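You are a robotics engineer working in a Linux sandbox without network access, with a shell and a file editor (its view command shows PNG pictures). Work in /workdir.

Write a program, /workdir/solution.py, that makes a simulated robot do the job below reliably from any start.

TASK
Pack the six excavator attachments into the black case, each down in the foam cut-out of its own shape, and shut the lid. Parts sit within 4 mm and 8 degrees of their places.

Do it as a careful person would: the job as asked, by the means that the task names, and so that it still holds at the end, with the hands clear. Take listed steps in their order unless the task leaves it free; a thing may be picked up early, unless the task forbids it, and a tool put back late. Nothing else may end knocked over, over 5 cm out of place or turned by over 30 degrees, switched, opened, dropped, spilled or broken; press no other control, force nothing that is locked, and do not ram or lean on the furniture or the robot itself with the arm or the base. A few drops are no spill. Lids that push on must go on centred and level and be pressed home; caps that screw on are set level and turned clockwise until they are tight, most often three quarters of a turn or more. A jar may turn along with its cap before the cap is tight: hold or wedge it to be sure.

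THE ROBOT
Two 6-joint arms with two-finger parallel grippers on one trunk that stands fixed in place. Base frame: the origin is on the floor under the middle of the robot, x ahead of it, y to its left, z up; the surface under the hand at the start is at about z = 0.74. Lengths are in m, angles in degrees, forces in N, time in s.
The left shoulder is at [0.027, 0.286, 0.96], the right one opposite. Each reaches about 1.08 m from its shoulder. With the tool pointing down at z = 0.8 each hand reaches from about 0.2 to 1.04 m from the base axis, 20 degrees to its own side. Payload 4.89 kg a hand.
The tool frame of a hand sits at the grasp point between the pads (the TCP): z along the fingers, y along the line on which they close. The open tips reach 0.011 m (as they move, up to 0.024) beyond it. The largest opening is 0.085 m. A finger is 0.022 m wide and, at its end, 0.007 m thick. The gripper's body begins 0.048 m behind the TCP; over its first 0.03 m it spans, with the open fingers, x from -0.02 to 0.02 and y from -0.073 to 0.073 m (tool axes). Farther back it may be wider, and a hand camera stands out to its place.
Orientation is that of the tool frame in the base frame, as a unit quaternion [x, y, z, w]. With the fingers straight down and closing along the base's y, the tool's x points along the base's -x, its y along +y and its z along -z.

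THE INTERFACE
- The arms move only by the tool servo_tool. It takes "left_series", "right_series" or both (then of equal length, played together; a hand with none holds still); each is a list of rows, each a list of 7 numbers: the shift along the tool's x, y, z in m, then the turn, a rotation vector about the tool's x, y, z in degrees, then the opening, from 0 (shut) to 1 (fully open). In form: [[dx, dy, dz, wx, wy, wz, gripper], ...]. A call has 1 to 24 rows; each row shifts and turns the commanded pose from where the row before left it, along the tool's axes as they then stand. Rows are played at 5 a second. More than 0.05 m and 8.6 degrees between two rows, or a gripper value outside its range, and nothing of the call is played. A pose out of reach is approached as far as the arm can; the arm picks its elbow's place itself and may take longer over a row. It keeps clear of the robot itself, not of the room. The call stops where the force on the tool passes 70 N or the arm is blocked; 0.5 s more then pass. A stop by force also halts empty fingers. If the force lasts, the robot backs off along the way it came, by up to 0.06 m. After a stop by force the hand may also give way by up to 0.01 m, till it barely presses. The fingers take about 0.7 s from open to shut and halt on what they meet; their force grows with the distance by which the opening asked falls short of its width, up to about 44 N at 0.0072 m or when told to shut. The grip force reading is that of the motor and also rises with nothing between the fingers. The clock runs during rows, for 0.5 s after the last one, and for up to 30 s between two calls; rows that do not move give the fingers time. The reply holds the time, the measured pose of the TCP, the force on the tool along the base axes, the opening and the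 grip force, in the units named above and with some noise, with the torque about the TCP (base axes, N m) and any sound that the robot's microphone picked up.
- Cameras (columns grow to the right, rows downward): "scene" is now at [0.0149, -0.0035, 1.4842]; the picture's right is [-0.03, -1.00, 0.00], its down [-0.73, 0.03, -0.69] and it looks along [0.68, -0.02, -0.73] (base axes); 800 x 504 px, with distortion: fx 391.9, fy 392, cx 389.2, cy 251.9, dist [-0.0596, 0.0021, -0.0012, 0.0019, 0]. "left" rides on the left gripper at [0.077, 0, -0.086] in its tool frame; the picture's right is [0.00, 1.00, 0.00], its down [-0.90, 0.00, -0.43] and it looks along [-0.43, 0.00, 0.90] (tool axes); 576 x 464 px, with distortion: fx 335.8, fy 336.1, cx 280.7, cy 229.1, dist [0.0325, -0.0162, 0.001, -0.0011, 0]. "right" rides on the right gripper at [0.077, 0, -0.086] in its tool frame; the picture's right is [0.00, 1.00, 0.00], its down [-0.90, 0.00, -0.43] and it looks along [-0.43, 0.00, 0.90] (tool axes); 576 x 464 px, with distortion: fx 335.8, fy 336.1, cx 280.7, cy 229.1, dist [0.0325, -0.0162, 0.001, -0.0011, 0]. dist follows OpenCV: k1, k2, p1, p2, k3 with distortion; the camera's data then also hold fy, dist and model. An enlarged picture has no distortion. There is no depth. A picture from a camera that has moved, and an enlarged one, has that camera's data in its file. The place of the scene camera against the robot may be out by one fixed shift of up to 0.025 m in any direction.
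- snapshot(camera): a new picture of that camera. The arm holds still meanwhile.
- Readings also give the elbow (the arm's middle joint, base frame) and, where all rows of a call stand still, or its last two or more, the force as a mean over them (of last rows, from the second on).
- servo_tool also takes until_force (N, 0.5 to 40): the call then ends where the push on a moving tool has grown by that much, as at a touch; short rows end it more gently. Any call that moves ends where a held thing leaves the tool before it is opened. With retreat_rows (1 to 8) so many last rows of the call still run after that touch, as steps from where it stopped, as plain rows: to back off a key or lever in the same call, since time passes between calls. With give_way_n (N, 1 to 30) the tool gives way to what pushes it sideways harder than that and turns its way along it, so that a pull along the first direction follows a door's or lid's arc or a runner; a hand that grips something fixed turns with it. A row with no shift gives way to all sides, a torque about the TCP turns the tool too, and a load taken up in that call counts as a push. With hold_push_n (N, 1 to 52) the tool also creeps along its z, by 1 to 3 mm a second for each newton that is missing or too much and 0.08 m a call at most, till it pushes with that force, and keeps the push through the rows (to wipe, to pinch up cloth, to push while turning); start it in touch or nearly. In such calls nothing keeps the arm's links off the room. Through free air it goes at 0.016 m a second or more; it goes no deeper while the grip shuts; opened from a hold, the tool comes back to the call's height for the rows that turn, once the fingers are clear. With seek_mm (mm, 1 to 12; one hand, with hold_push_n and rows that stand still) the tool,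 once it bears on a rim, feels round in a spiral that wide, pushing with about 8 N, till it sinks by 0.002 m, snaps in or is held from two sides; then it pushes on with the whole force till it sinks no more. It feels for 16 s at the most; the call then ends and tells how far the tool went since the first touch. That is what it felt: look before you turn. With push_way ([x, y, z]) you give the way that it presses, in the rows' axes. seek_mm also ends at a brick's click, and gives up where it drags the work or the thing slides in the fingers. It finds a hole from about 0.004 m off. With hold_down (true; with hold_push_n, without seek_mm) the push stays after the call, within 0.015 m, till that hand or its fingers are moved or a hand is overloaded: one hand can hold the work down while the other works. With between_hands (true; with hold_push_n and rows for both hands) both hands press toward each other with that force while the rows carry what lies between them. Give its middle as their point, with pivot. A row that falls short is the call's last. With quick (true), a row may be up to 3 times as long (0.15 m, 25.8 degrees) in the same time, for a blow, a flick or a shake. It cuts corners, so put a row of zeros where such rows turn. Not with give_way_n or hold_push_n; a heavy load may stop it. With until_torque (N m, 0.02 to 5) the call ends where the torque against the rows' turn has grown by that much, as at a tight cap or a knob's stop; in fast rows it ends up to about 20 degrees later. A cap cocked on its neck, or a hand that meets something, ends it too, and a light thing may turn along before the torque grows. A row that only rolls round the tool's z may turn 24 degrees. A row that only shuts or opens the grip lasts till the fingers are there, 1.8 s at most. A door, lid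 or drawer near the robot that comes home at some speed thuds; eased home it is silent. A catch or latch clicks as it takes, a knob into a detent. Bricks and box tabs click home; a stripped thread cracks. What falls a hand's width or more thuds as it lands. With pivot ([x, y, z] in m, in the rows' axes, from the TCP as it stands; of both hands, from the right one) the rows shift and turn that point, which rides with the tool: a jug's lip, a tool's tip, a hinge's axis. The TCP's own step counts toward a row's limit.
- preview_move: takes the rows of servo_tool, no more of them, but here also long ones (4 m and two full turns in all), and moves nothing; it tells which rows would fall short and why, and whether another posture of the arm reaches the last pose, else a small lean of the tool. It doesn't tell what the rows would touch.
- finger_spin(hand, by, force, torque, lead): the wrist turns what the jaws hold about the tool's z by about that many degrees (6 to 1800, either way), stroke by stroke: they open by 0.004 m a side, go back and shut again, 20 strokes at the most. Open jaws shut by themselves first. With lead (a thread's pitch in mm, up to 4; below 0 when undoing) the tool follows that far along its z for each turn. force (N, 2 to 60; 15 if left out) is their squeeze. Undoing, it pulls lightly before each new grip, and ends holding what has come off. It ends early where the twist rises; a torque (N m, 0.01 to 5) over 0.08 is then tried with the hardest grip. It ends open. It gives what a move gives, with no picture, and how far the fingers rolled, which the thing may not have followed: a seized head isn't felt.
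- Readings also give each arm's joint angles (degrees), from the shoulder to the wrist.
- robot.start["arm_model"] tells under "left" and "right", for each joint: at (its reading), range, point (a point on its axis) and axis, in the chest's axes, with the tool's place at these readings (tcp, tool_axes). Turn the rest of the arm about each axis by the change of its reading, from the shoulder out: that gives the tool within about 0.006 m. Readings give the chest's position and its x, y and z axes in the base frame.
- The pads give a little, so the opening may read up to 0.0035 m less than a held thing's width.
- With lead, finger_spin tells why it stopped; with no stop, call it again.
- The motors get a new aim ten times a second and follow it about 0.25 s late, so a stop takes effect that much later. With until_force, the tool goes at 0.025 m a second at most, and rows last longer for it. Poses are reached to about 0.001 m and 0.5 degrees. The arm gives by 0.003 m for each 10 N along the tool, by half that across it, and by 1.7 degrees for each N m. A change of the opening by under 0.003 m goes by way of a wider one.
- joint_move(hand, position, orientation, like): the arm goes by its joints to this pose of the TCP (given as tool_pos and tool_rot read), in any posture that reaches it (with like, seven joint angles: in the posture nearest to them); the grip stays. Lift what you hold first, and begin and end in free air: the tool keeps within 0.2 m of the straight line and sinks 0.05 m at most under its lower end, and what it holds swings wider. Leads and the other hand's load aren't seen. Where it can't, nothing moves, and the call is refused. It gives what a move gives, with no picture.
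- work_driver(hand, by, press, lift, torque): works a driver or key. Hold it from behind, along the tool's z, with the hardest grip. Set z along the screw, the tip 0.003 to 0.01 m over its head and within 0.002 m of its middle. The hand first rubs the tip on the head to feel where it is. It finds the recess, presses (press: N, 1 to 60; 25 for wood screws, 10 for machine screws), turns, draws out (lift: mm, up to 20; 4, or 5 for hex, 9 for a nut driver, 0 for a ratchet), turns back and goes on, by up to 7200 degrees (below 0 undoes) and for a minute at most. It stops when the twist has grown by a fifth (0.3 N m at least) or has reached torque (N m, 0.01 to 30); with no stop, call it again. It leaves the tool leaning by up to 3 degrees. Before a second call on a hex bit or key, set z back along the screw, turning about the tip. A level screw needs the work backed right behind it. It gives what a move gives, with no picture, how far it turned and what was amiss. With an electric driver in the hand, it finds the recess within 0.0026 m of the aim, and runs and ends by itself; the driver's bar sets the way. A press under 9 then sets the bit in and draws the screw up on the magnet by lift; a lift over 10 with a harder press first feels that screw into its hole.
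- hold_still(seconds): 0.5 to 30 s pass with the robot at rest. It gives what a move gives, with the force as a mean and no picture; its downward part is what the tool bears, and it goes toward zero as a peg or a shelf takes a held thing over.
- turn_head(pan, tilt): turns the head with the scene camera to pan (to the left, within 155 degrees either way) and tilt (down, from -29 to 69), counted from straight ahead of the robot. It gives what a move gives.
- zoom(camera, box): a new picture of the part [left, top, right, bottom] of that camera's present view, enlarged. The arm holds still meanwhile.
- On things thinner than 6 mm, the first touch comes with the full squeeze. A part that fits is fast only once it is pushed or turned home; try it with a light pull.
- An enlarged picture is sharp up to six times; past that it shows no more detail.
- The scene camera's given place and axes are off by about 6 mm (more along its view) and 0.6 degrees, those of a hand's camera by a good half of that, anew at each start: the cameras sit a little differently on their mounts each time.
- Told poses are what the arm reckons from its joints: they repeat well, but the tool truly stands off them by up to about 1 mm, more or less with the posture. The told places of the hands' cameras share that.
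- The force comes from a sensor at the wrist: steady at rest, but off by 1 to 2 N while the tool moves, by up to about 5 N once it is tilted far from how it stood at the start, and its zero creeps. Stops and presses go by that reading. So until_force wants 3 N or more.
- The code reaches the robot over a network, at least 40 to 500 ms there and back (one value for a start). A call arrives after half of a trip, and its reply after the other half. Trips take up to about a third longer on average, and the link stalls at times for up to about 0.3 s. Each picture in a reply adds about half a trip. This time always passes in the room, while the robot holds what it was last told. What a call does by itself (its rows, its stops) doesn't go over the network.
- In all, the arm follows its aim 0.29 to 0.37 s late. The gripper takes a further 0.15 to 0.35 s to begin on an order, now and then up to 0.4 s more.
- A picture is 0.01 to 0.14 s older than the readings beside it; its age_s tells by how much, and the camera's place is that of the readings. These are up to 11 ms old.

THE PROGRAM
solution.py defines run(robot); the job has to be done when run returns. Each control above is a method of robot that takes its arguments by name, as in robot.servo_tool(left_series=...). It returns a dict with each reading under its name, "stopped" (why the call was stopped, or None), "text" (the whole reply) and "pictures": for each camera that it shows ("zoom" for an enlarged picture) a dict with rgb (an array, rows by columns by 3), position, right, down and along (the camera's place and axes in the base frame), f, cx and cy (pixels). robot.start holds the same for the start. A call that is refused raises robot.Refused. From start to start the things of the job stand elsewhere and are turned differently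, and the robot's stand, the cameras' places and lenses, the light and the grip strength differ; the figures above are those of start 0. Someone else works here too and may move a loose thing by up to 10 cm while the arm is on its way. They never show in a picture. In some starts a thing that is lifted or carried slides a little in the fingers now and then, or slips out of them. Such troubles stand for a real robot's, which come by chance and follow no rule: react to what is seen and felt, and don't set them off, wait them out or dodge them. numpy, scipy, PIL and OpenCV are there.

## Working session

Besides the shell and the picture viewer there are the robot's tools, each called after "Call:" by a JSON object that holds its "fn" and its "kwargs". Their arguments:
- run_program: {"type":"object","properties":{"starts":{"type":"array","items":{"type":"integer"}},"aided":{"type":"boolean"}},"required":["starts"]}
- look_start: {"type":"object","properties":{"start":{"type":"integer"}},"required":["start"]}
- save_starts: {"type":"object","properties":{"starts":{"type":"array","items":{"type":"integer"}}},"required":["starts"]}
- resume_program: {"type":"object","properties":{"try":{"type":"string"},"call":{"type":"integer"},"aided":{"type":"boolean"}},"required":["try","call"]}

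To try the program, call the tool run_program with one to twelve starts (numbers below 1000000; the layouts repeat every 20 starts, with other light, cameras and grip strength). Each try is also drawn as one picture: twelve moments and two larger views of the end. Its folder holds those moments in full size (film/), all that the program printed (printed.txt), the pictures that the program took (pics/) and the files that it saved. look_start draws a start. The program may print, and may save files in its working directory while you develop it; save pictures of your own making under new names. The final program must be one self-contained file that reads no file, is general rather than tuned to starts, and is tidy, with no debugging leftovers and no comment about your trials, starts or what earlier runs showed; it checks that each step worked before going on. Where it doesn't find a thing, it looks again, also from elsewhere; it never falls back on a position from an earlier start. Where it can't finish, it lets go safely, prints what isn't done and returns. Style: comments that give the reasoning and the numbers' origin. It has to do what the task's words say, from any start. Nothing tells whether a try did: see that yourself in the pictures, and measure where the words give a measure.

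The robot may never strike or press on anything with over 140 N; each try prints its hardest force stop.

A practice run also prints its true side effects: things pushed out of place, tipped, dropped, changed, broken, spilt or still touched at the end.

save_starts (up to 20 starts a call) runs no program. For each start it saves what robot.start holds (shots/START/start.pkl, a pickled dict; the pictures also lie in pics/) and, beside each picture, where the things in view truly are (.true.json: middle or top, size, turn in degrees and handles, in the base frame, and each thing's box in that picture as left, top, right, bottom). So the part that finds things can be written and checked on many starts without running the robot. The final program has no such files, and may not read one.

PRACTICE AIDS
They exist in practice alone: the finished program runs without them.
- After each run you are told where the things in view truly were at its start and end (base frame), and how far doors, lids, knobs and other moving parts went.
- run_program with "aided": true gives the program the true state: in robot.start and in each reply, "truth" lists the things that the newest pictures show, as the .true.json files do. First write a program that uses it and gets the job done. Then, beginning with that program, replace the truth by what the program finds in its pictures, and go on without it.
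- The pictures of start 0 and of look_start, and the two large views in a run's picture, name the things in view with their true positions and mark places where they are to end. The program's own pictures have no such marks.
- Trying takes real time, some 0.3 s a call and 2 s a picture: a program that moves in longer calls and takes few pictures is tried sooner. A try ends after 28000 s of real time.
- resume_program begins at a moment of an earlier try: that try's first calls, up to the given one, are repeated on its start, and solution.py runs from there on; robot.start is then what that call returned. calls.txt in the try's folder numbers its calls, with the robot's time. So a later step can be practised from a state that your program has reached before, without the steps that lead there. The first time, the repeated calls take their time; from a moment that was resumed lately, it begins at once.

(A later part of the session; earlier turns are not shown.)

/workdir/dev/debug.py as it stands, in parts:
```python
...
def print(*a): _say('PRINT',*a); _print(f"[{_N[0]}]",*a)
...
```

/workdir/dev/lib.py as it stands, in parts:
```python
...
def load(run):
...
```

View /workdir/runs/027_start301/film.png

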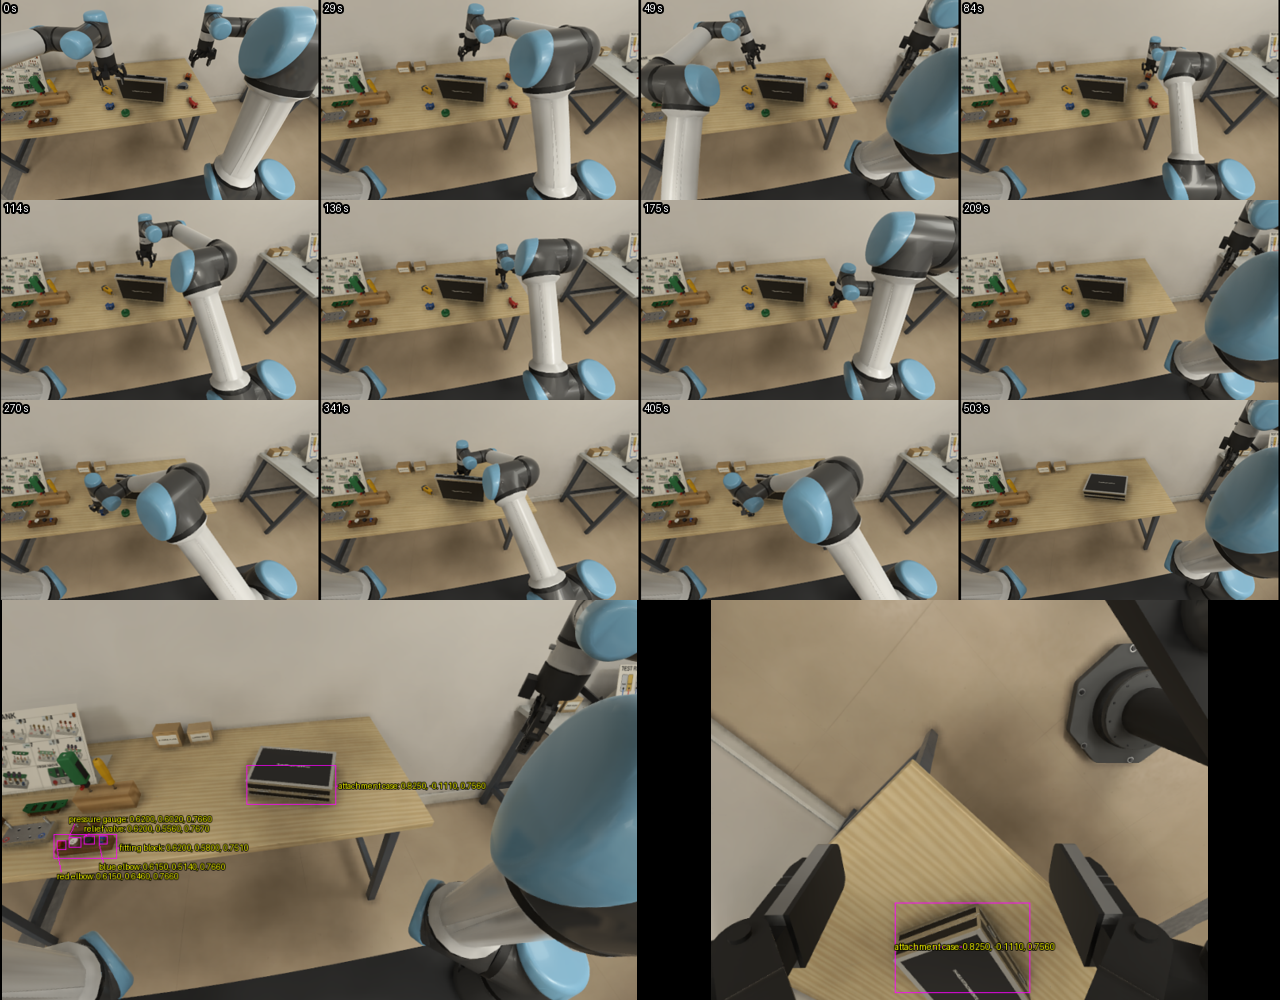

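```bash
cd /workdir && cp solution.py tmp/solution_good3.py && awk 'length>120' solution.py | wc -l && python3 -m pyflakes solution.py 2>&1 | head
```

```text
0
python3.13: No module named pyflakes
```

Call:
{"fn": "run_program", "kwargs": {"starts": [303,304,305,306,308,309]}}

```text
start 303: the program ran to its end; ended at 361 s after 144 calls; force stops 0; side effects: none; picture: runs/029_start303/film.png
truly, at the start (base frame, m): attachment case middle [0.655, 0.03, 0.756], turned -59.0 degrees; breaker attachment middle [0.583, 0.345, 0.756], turned 56.0 degrees; trench bucket middle [0.451, -0.335, 0.757], turned -92.0 degrees; ripper attachment middle [0.722, -0.249, 0.756], turned 75.0 degrees; plate compactor middle [0.55, -0.218, 0.763], turned 60.0 degrees; lifting magnet middle [0.475, 0.327, 0.762], turned -101.0 degrees; quick coupler middle [0.52, 0.488, 0.756], turned 54.0 degrees; attachment case lid middle [0.788, 0.109, 0.874], turned to 100.0 degrees (shut 0.0, open 100.0); cross screwdriver middle [0.66, 0.664, 0.841], turned -90.0 degrees
truly, at the end (base frame, m): attachment case middle [0.655, 0.03, 0.756], turned -59.0 degrees; breaker attachment middle [0.669, 0.108, 0.768], turned -59.0 degrees; lifting magnet middle [0.629, -0.032, 0.774], turned -126.0 degrees; quick coupler middle [0.672, -0.093, 0.768], turned 30.0 degrees; cross screwdriver middle [0.66, 0.664, 0.841], turned -90.0 degrees; electric cross screwdriver middle [0.659, 0.748, 0.899], turned -90.0 degrees; blue elbow middle [0.465, 0.664, 0.766], turned -90.0 degrees; relief valve middle [0.47, 0.706, 0.767], turned -90.0 degrees; way bar (green end pushed in: it drives in; red: o middle [0.654, 0.748, 0.848], slid to 0.005 (shut -0.005, open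 0.005); pressure gauge middle [0.47, 0.752, 0.766], turned -90.0 degrees; fitting block middle [0.47, 0.73, 0.751], turned -90.0 degrees
truly, parts that move: attachment case lid turns from 0 (shut) to 100 (open) degrees: 100 at the start, -0 to 100 on the way, -0 at the end; way bar (green end pushed in: it drives in; red: o slides from -5 (shut) to 5 (open) mm: 5 at the start, 5 to 5 on the way, 5 at the end; electric cross screwdriver shaft turns from 0 (shut) to 360 (open) degrees: 0 at the start, 0 to 0 on the way, 0 at the end
All six parts are packed and the lid is shut.

start 304: the program ran to its end; ended at 455 s after 160 calls; force stops 0; side effects: none; picture: runs/029_start304/film.png
truly, at the start (base frame, m): attachment case middle [0.758, -0.147, 0.756], turned 12.0 degrees; breaker attachment middle [0.617, 0.181, 0.756], turned -95.0 degrees; trench bucket middle [0.727, -0.418, 0.757], turned -102.0 degrees; ripper attachment middle [0.529, -0.285, 0.756], turned -102.0 degrees; plate compactor middle [0.504, -0.472, 0.763], turned -121.0 degrees; lifting magnet middle [0.491, 0.186, 0.762], turned -37.0 degrees; quick coupler middle [0.71, 0.117, 0.756], turned 2.0 degrees; attachment case lid middle [0.725, 0.005, 0.874], turned to 100.0 degrees (shut 0.0, open 100.0)
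truly, at the end (base frame, m): attachment case middle [0.758, -0.147, 0.756], turned 12.0 degrees; breaker attachment middle [0.688, -0.109, 0.768], turned 13.0 degrees; trench bucket middle [0.827, -0.082, 0.769], turned 12.0 degrees; ripper attachment middle [0.673, -0.205, 0.768], turned 103.0 degrees; lifting magnet middle [0.809, -0.193, 0.774], turned -56.0 degrees; quick coupler middle [0.881, -0.169, 0.768], turned 102.0 degrees; electric cross screwdriver middle [0.709, 0.598, 0.899], turned -90.0 degrees; relief valve middle [0.52, 0.556, 0.767], turned -90.0 degrees; pressure gauge middle [0.52, 0.602, 0.766], turned -90.0 degrees; blue elbow middle [0.515, 0.514, 0.766], turned -90.0 degrees; red elbow middle [0.515, 0.646, 0.766], turned -90.0 degrees; cross screwdriver middle [0.71, 0.514, 0.841], turned -90.0 degrees; fitting block middle [0.52, 0.58, 0.751], turned -90.0 degrees; way bar (green end pushed in: it drives in; red: o middle [0.704, 0.598, 0.848], slid to 0.005 (shut -0.005, open 0.005); bracket screw middle [0.6, 0.59, 0.76], turned -90.0 degrees; bracket screw middle [0.6, 0.63, 0.76], turned -90.0 degrees
truly, parts that move: attachment case lid turns from 0 (shut) to 100 (open) degrees: 100 at the start, -0 to 100 on the way, -0 at the end; way bar (green end pushed in: it drives in; red: o slides from -5 (shut) to 5 (open) mm: 5 at the start, 5 to 5 on the way, 5 at the end; electric cross screwdriver shaft turns from 0 (shut) to 360 (open) degrees: 0 at the start, 0 to 0 on the way, 0 at the end
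All six parts are packed and the lid is shut.

start 305: the program ran to its end; ended at 478 s after 177 calls; force stops 0; side effects: none; picture: runs/029_start305/film.png
truly, at the start (base frame, m): attachment case middle [0.786, 0.117, 0.756], turned -80.0 degrees; breaker attachment middle [0.612, 0.33, 0.756], turned 2.0 degrees; trench bucket middle [0.57, -0.241, 0.757], turned 73.0 degrees; ripper attachment middle [0.733, -0.197, 0.756], turned 36.0 degrees; plate compactor middle [0.672, -0.332, 0.763], turned -129.0 degrees; lifting magnet middle [0.585, -0.033, 0.762], turned -25.0 degrees; quick coupler middle [0.711, 0.441, 0.756], turned -51.0 degrees; attachment case lid middle [0.939, 0.144, 0.874], turned to 100.0 degrees (shut 0.0, open 100.0)
truly, at the end (base frame, m): attachment case middle [0.786, 0.117, 0.756], turned -80.0 degrees; breaker attachment middle [0.827, 0.186, 0.768], turned -80.0 degrees; lifting magnet middle [0.739, 0.068, 0.774], turned -20.0 degrees; quick coupler middle [0.76, -0.004, 0.768], turned 10.0 degrees; blue elbow middle [0.565, 0.664, 0.766], turned -90.0 degrees; relief valve middle [0.57, 0.706, 0.767], turned -90.0 degrees
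truly, parts that move: attachment case lid turns from 0 (shut) to 100 (open) degrees: 100 at the start, -0 to 100 on the way, -0 at the end; way bar (green end pushed in: it drives in; red: o slides from -5 (shut) to 5 (open) mm: 5 at the start, 5 to 5 on the way, 5 at the end; electric cross screwdriver shaft turns from 0 (shut) to 360 (open) degrees: 0 at the start, 0 to 0 on the way, 0 at the end
Setback: the coupler slipped out
All six parts are packed and the lid is shut.

start 306: the program ran to its end; ended at 377 s after 150 calls; force stops 0; side effects: none; picture: runs/029_start306/film.png
truly, at the start (base frame, m): attachment case middle [0.699, -0.108, 0.756], turned -90.0 degrees; breaker attachment middle [0.71, 0.116, 0.756], turned 167.0 degrees; trench bucket middle [0.886, -0.372, 0.757], turned 97.0 degrees; ripper attachment middle [0.639, -0.36, 0.756], turned 109.0 degrees; plate compactor middle [0.689, -0.484, 0.763], turned 136.0 degrees; lifting magnet middle [0.705, 0.21, 0.762], turned 28.0 degrees; quick coupler middle [0.669, 0.346, 0.756], turned 24.0 degrees; attachment case lid middle [0.854, -0.11, 0.874], turned to 100.0 degrees (shut 0.0, open 100.0)
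truly, at the end (base frame, m): attachment case middle [0.699, -0.108, 0.756], turned -90.0 degrees; breaker attachment middle [0.752, -0.048, 0.768], turned -90.0 degrees; trench bucket middle [0.748, -0.189, 0.769], turned -91.0 degrees; lifting magnet middle [0.644, -0.149, 0.774], turned 3.0 degrees; quick coupler middle [0.651, -0.221, 0.768], turned 0.0 degrees; relief valve middle [0.62, 0.556, 0.767], turned -90.0 degrees; pressure gauge middle [0.62, 0.602, 0.766], turned -90.0 degrees; blue elbow middle [0.615, 0.514, 0.766], turned -90.0 degrees; red elbow middle [0.615, 0.646, 0.766], turned -90.0 degrees; fitting block middle [0.62, 0.58, 0.751], turned -90.0 degrees
truly, parts that move: attachment case lid turns from 0 (shut) to 100 (open) degrees: 100 at the start, -0 to 100 on the way, -0 at the end; way bar (green end pushed in: it drives in; red: o slides from -5 (shut) to 5 (open) mm: 5 at the start, 5 to 5 on the way, 5 at the end; electric cross screwdriver shaft turns from 0 (shut) to 360 (open) degrees: 0 at the start, 0 to 0 on the way, 0 at the end
All six parts are packed and the lid is shut.

start 308: the program ran to its end; ended at 488 s after 160 calls; force stops 0; side effects: none; picture: runs/029_start308/film.png
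truly, at the start (base frame, m): attachment case middle [0.72, 0.071, 0.756], turned 169.0 degrees; breaker attachment middle [0.754, 0.314, 0.756], turned -42.0 degrees; trench bucket middle [0.72, -0.167, 0.757], turned 146.0 degrees; ripper attachment middle [0.678, -0.292, 0.756], turned -163.0 degrees; plate compactor middle [0.554, -0.291, 0.763], turned 23.0 degrees; lifting magnet middle [0.608, 0.33, 0.762], turned 123.0 degrees; quick coupler middle [0.55, 0.466, 0.756], turned 178.0 degrees; attachment case lid middle [0.692, -0.082, 0.874], turned to 100.0 degrees (shut 0.0, open 100.0); cross screwdriver middle [0.76, 0.664, 0.841], turned -90.0 degrees; blue elbow middle [0.565, 0.664, 0.766], turned -90.0 degrees; relief valve middle [0.57, 0.706, 0.767], turned -90.0 degrees; electric cross screwdriver middle [0.759, 0.748, 0.899], turned -90.0 degrees; tool block middle [0.76, 0.705, 0.775], turned -90.0 degrees; way bar (green end pushed in: it drives in; red: o middle [0.754, 0.748, 0.848], slid to 0.005 (shut -0.005, open 0.005)
truly, at the end (base frame, m): attachment case middle [0.72, 0.071, 0.756], turned 169.0 degrees; breaker attachment middle [0.77, 0.008, 0.768], turned 170.0 degrees; lifting magnet middle [0.692, 0.132, 0.774], turned 109.0 degrees; quick coupler middle [0.616, 0.137, 0.768], turned -100.0 degrees; blue elbow middle [0.565, 0.664, 0.766], turned -90.0 degrees; relief valve middle [0.57, 0.706, 0.767], turned -90.0 degrees; pressure gauge middle [0.57, 0.752, 0.766], turned -90.0 degrees
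truly, parts that move: attachment case lid turns from 0 (shut) to 100 (open) degrees: 100 at the start, -0 to 100 on the way, -0 at the end; way bar (green end pushed in: it drives in; red: o slides from -5 (shut) to 5 (open) mm: 5 at the start, 5 to 5 on the way, 5 at the end; electric cross screwdriver shaft turns from 0 (shut) to 360 (open) degrees: 0 at the start, 0 to 0 on the way, 0 at the end
All six parts are packed and the lid is shut.

start 309: the program ran to its end; ended at 382 s after 141 calls; force stops 0; side effects: none; picture: runs/029_start309/film.png
truly, at the start (base frame, m): attachment case middle [0.699, 0.153, 0.756], turned -64.0 degrees; breaker attachment middle [0.79, 0.469, 0.756], turned -67.0 degrees; trench bucket middle [0.686, -0.097, 0.757], turned -84.0 degrees; ripper attachment middle [0.59, -0.112, 0.756], turned -100.0 degrees; plate compactor middle [0.651, -0.256, 0.763], turned -77.0 degrees; lifting magnet middle [0.63, 0.403, 0.762], turned 79.0 degrees; quick coupler middle [0.645, 0.506, 0.756], turned 69.0 degrees; attachment case lid middle [0.838, 0.222, 0.874], turned to 100.0 degrees (shut 0.0, open 100.0)
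truly, at the end (base frame, m): attachment case middle [0.699, 0.153, 0.756], turned -64.0 degrees; breaker attachment middle [0.718, 0.231, 0.768], turned -64.0 degrees; trench bucket middle [0.779, 0.102, 0.769], turned -64.0 degrees; ripper attachment middle [0.623, 0.222, 0.768], turned 26.0 degrees; lifting magnet middle [0.668, 0.092, 0.774], turned 74.0 degrees; quick coupler middle [0.707, 0.03, 0.768], turned 26.0 degrees; blue elbow middle [0.565, 0.714, 0.766], turned -90.0 degrees
truly, parts that move: attachment case lid turns from 0 (shut) to 100 (open) degrees: 100 at the start, -0 to 100 on the way, -0 at the end; way bar (green end pushed in: it drives in; red: o slides from -5 (shut) to 5 (open) mm: 5 at the start, 5 to 5 on the way, 5 at the end
All six parts are packed and the lid is shut.
```

```bash
cd /workdir; python3 - <<'E'
import json,glob
d=json.load(open('shots/0/pics/000_scene.true.json'))
print([k for k in d])
for t in d['things']:
    if any(s in t['name'] for s in('magnet','compactor','case')): print(t)
for k in d:
    if k!='things': print(k,str(d[k])[:1500])
E
ls start0 start0/pics
cat > dev/ends.py <<'E'
import cv2,numpy as np,glob,sys
ims=[];ims2=[]
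for r in sorted(glob.glob(f'runs/{sys.argv[1]}_start*')):
    fs=sorted(glob.glob(r+'/pics/*_zoom.png'),key=lambda f:int(f.split('/')[-1].split('_')[0]))
    for f,L in((fs[-2],ims),(fs[-1],ims2)):
        im=cv2.imread(f); s=min(400/im.shape[1],320/im.shape[0]); im=cv2.resize(im,None,fx=s,fy=s,interpolation=cv2.INTER_AREA)
        c=np.zeros((320,400,3),np.uint8); c[:im.shape[0],:im.shape[1]]=im[:320,:400]; cv2.putText(c,r.split('start')[1],(5,20),0,0.7,(255,0,255),2); L.append(c)
al=[x for p in zip(ims,ims2) for x in p]
while len(al)%4: al.append(al[0]*0)
cv2.imwrite('tmp/m.png',np.vstack([np.hstack(al[i:i+4]) for i in range(0,len(al),4)]))
E
python3 dev/ends.py 029
```

```text
['time_s', 'things']
{'name': 'attachment case', 'centre': [0.805, -0.058, 0.756], 'size': [0.3, 0.21, 0.032], 'yaw': 0.0, 'tilt': 0, 'foot_top_z': [0.74, 0.772], 'box': [357, 179, 444, 265]}
{'name': 'plate compactor', 'centre': [0.654, -0.376, 0.763], 'size': [0.074, 0.046, 0.046], 'yaw': 134.0, 'tilt': 0, 'foot_top_z': [0.74, 0.786], 'box': [512, 242, 542, 271]}
{'name': 'lifting magnet', 'centre': [0.679, 0.134, 0.762], 'size': [0.054, 0.054, 0.044], 'yaw': 49.0, 'tilt': 0, 'foot_top_z': [0.74, 0.784], 'box': [313, 245, 336, 267]}
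{'name': 'attachment case lid', 'centre': [0.805, 0.098, 0.874], 'handles': [[0.805, 0.098, 0.988]], 'moves': 'turns', 'axis': [-1.0, 0.0, 0.0], 'pivot': [0.805, 0.05, 0.772], 'now': 100.0, 'shut_open': [0.0, 100.0], 'box': [315, 115, 359, 258]}
time_s 0.0
start0:
pics

start0/pics:
000_left.json
000_left.png
000_right.json
000_right.png
000_scene.json
000_scene.png
```

View /workdir/tmp/m.png

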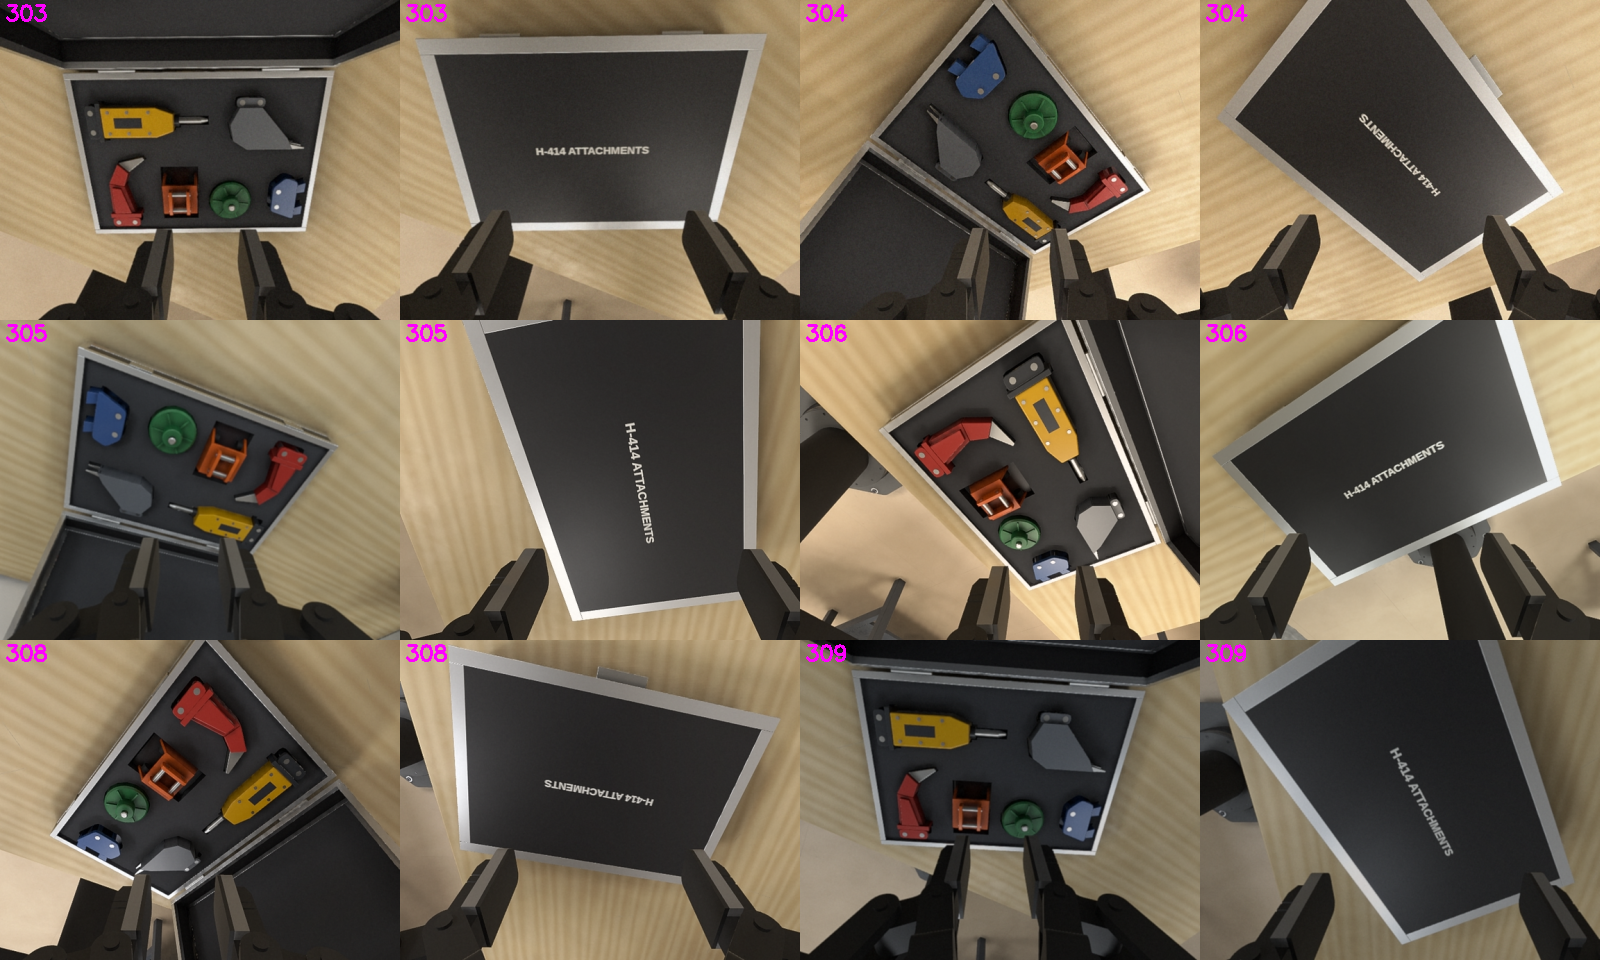

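View /workdir/start0/pics/000_scene.png

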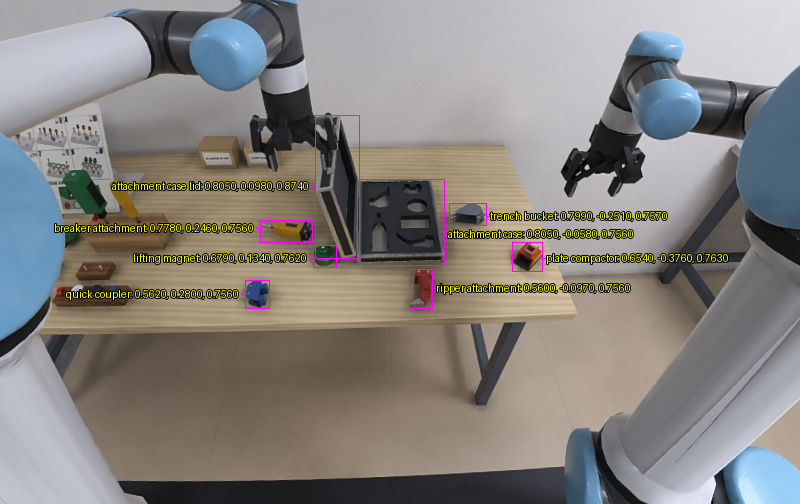

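Call:
{"fn": "run_program", "kwargs": {"starts": [310,311,312,313,314,315]}}

```text
start 310: the program ran to its end; ended at 499 s after 178 calls; force stops 0; side effects: none; picture: runs/030_start310/film.png
truly, at the start (base frame, m): attachment case middle [0.767, 0.104, 0.756], turned -20.0 degrees; breaker attachment middle [0.767, 0.409, 0.756], turned 111.0 degrees; trench bucket middle [0.721, -0.258, 0.757], turned 58.0 degrees; ripper attachment middle [0.546, -0.269, 0.756], turned 158.0 degrees; plate compactor middle [0.614, -0.18, 0.763], turned 171.0 degrees; lifting magnet middle [0.535, 0.183, 0.762], turned 167.0 degrees; quick coupler middle [0.616, 0.373, 0.756], turned 29.0 degrees; attachment case lid middle [0.82, 0.25, 0.874], turned to 100.0 degrees (shut 0.0, open 100.0)
truly, at the end (base frame, m): attachment case middle [0.767, 0.104, 0.756], turned -20.0 degrees; breaker attachment middle [0.728, 0.174, 0.768], turned -20.0 degrees; trench bucket middle [0.861, 0.122, 0.769], turned -20.0 degrees; plate compactor middle [0.727, 0.072, 0.775], turned -110.0 degrees; lifting magnet middle [0.787, 0.039, 0.774], turned 146.0 degrees; quick coupler middle [0.858, 0.021, 0.768], turned 70.0 degrees; blue elbow middle [0.565, 0.614, 0.766], turned -90.0 degrees; relief valve middle [0.57, 0.656, 0.767], turned -90.0 degrees; pressure gauge middle [0.57, 0.702, 0.766], turned -90.0 degrees; electric cross screwdriver middle [0.759, 0.698, 0.899], turned -90.0 degrees; fitting block middle [0.57, 0.68, 0.751], turned -90.0 degrees; cross screwdriver middle [0.76, 0.614, 0.841], turned -90.0 degrees; red elbow middle [0.565, 0.746, 0.766], turned -90.0 degrees
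truly, parts that move: attachment case lid turns from 0 (shut) to 100 (open) degrees: 100 at the start, -0 to 100 on the way, -0 at the end; way bar (green end pushed in: it drives in; red: o slides from -5 (shut) to 5 (open) mm: 5 at the start, 5 to 5 on the way, 5 at the end
Setback: the compactor slipped out
Setback: the coupler slipped out
All six parts are packed and the lid is shut.

start 311: the program ran to its end; ended at 372 s after 147 calls; force stops 0; side effects: none; picture: runs/030_start311/film.png
truly, at the start (base frame, m): attachment case middle [0.716, 0.081, 0.756], turned -25.0 degrees; breaker attachment middle [0.506, 0.363, 0.756], turned 78.0 degrees; trench bucket middle [0.685, -0.16, 0.757], turned 68.0 degrees; ripper attachment middle [0.558, -0.153, 0.756], turned 35.0 degrees; plate compactor middle [0.788, -0.207, 0.763], turned 82.0 degrees; lifting magnet middle [0.69, 0.443, 0.762], turned 11.0 degrees; quick coupler middle [0.592, 0.416, 0.756], turned 114.0 degrees; attachment case lid middle [0.783, 0.221, 0.874], turned to 100.0 degrees (shut 0.0, open 100.0)
truly, at the end (base frame, m): attachment case middle [0.717, 0.081, 0.756], turned -25.0 degrees; breaker attachment middle [0.685, 0.154, 0.768], turned -25.0 degrees; lifting magnet middle [0.73, 0.014, 0.774], turned -15.0 degrees; quick coupler middle [0.8, -0.009, 0.768], turned 65.0 degrees; blue elbow middle [0.515, 0.714, 0.766], turned -90.0 degrees; cross screwdriver middle [0.71, 0.714, 0.841], turned -90.0 degrees; relief valve middle [0.52, 0.756, 0.767], turned -90.0 degrees
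truly, parts that move: attachment case lid turns from 0 (shut) to 100 (open) degrees: 100 at the start, -0 to 100 on the way, -0 at the end; way bar (green end pushed in: it drives in; red: o slides from -5 (shut) to 5 (open) mm: 5 at the start, 5 to 5 on the way, 5 at the end
All six parts are packed and the lid is shut.

start 312: the program ran to its end; ended at 367 s after 158 calls; force stops 0; side effects: none; picture: runs/030_start312/film.png
truly, at the start (base frame, m): attachment case middle [0.741, 0.119, 0.756], turned -92.0 degrees; breaker attachment middle [0.782, 0.381, 0.756], turned -80.0 degrees; trench bucket middle [0.815, -0.152, 0.757], turned -81.0 degrees; ripper attachment middle [0.609, -0.137, 0.756], turned -59.0 degrees; plate compactor middle [0.759, -0.284, 0.763], turned 97.0 degrees; lifting magnet middle [0.595, 0.34, 0.762], turned 47.0 degrees; quick coupler middle [0.689, 0.397, 0.756], turned -124.0 degrees; attachment case lid middle [0.896, 0.112, 0.874], turned to 100.0 degrees (shut 0.0, open 100.0)
truly, at the end (base frame, m): attachment case middle [0.741, 0.119, 0.756], turned -92.0 degrees; breaker attachment middle [0.796, 0.176, 0.768], turned -92.0 degrees; trench bucket middle [0.788, 0.036, 0.769], turned -92.0 degrees; ripper attachment middle [0.706, 0.216, 0.768], turned -2.0 degrees; lifting magnet middle [0.684, 0.08, 0.774], turned 10.0 degrees; quick coupler middle [0.69, 0.006, 0.768], turned -2.0 degrees
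truly, parts that move: attachment case lid turns from 0 (shut) to 100 (open) degrees: 100 at the start, -0 to 100 on the way, -0 at the end; way bar (green end pushed in: it drives in; red: o slides from -5 (shut) to 5 (open) mm: 5 at the start, 5 to 5 on the way, 5 at the end; electric cross screwdriver shaft turns from 0 (shut) to 360 (open) degrees: 0 at the start, 0 to 0 on the way, 0 at the end
All six parts are packed and the lid is shut.

start 313: the program ran to its end; ended at 410 s after 167 calls; force stops 0; side effects: none; picture: runs/030_start313/film.png
truly, at the start (base frame, m): attachment case middle [0.705, -0.038, 0.756], turned -107.0 degrees; breaker attachment middle [0.766, 0.25, 0.756], turned 64.0 degrees; trench bucket middle [0.644, -0.288, 0.757], turned 0.0 degrees; ripper attachment middle [0.777, -0.301, 0.756], turned -45.0 degrees; plate compactor middle [0.724, -0.394, 0.763], turned -2.0 degrees; lifting magnet middle [0.737, 0.409, 0.762], turned 111.0 degrees; quick coupler middle [0.615, 0.255, 0.756], turned 94.0 degrees; attachment case lid middle [0.854, -0.083, 0.874], turned to 100.0 degrees (shut 0.0, open 100.0)
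truly, at the end (base frame, m): attachment case middle [0.705, -0.038, 0.756], turned -107.0 degrees; breaker attachment middle [0.772, 0.003, 0.768], turned -106.0 degrees; lifting magnet middle [0.64, -0.06, 0.774], turned 95.0 degrees; quick coupler middle [0.627, -0.132, 0.768], turned -17.0 degrees; blue elbow middle [0.565, 0.614, 0.766], turned -90.0 degrees; relief valve middle [0.57, 0.656, 0.767], turned -90.0 degrees; pressure gauge middle [0.57, 0.702, 0.766], turned -90.0 degrees; electric cross screwdriver middle [0.759, 0.698, 0.899], turned -90.0 degrees; fitting block middle [0.57, 0.68, 0.751], turned -90.0 degrees; cross screwdriver middle [0.76, 0.614, 0.841], turned -90.0 degrees; red elbow middle [0.565, 0.746, 0.766], turned -90.0 degrees
truly, parts that move: attachment case lid turns from 0 (shut) to 100 (open) degrees: 100 at the start, -0 to 100 on the way, -0 at the end; way bar (green end pushed in: it drives in; red: o slides from -5 (shut) to 5 (open) mm: 5 at the start, 5 to 5 on the way, 5 at the end; electric cross screwdriver shaft turns from 0 (shut) to 360 (open) degrees: 0 at the start, 0 to 0 on the way, 0 at the end
Setback: the breaker slipped out
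All six parts are packed and the lid is shut.

start 314: the program ran to its end; ended at 373 s after 142 calls; force stops 0; side effects: none; picture: runs/030_start314/film.png
truly, at the start (base frame, m): attachment case middle [0.673, 0.03, 0.756], turned -82.0 degrees; breaker attachment middle [0.774, 0.258, 0.756], turned 5.0 degrees; trench bucket middle [0.588, -0.242, 0.757], turned -179.0 degrees; ripper attachment middle [0.574, -0.359, 0.756], turned 74.0 degrees; plate compactor middle [0.729, -0.226, 0.763], turned 100.0 degrees; lifting magnet middle [0.652, 0.275, 0.762], turned 16.0 degrees; quick coupler middle [0.63, 0.379, 0.756], turned 140.0 degrees; attachment case lid middle [0.827, 0.051, 0.874], turned to 100.0 degrees (shut 0.0, open 100.0); cross screwdriver middle [0.76, 0.614, 0.841], turned -90.0 degrees; blue elbow middle [0.565, 0.614, 0.766], turned -90.0 degrees; electric cross screwdriver middle [0.759, 0.698, 0.899], turned -90.0 degrees; tool block middle [0.76, 0.655, 0.775], turned -90.0 degrees; way bar (green end pushed in: it drives in; red: o middle [0.754, 0.698, 0.848], slid to 0.005 (shut -0.005, open 0.005); relief valve middle [0.57, 0.656, 0.767], turned -90.0 degrees
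truly, at the end (base frame, m): attachment case middle [0.673, 0.03, 0.756], turned -82.0 degrees; breaker attachment middle [0.718, 0.097, 0.768], turned -82.0 degrees; lifting magnet middle [0.625, -0.018, 0.774], turned -3.0 degrees; quick coupler middle [0.643, -0.09, 0.768], turned 8.0 degrees; blue elbow middle [0.565, 0.614, 0.766], turned -90.0 degrees; relief valve middle [0.57, 0.656, 0.767], turned -90.0 degrees; pressure gauge middle [0.57, 0.702, 0.766], turned -90.0 degrees; electric cross screwdriver middle [0.759, 0.698, 0.899], turned -90.0 degrees; fitting block middle [0.57, 0.68, 0.751], turned -90.0 degrees; cross screwdriver middle [0.76, 0.614, 0.841], turned -90.0 degrees; red elbow middle [0.565, 0.746, 0.766], turned -90.0 degrees
truly, parts that move: attachment case lid turns from 0 (shut) to 100 (open) degrees: 100 at the start, -0 to 100 on the way, -0 at the end; way bar (green end pushed in: it drives in; red: o slides from -5 (shut) to 5 (open) mm: 5 at the start, 5 to 5 on the way, 5 at the end; electric cross screwdriver shaft turns from 0 (shut) to 360 (open) degrees: 0 at the start, 0 to 0 on the way, 0 at the end
All six parts are packed and the lid is shut.

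start 315: the program ran to its end; ended at 388 s after 143 calls; force stops 0; side effects: none; picture: runs/030_start315/film.png
truly, at the start (base frame, m): attachment case middle [0.677, 0.066, 0.756], turned -91.0 degrees; breaker attachment middle [0.915, 0.241, 0.756], turned 79.0 degrees; trench bucket middle [0.832, -0.159, 0.757], turned 74.0 degrees; ripper attachment middle [0.617, -0.203, 0.756], turned -12.0 degrees; plate compactor middle [0.67, -0.322, 0.763], turned -39.0 degrees; lifting magnet middle [0.592, 0.275, 0.762], turned -24.0 degrees; quick coupler middle [0.775, 0.272, 0.756], turned -116.0 degrees; attachment case lid middle [0.832, 0.063, 0.874], turned to 100.0 degrees (shut 0.0, open 100.0)
truly, at the end (base frame, m): attachment case middle [0.677, 0.066, 0.756], turned -91.0 degrees; breaker attachment middle [0.731, 0.125, 0.768], turned -91.0 degrees; trench bucket middle [0.725, -0.016, 0.769], turned -91.0 degrees; lifting magnet middle [0.622, 0.026, 0.774], turned -58.0 degrees; quick coupler middle [0.628, -0.047, 0.768], turned -1.0 degrees; blue elbow middle [0.615, 0.664, 0.766], turned -90.0 degrees
truly, parts that move: attachment case lid turns from 0 (shut) to 100 (open) degrees: 100 at the start, -0 to 100 on the way, -0 at the end
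All six parts are packed and the lid is shut.
```

```bash
cd /workdir; python3 dev/ends.py 030
```

```text
(no output)
```

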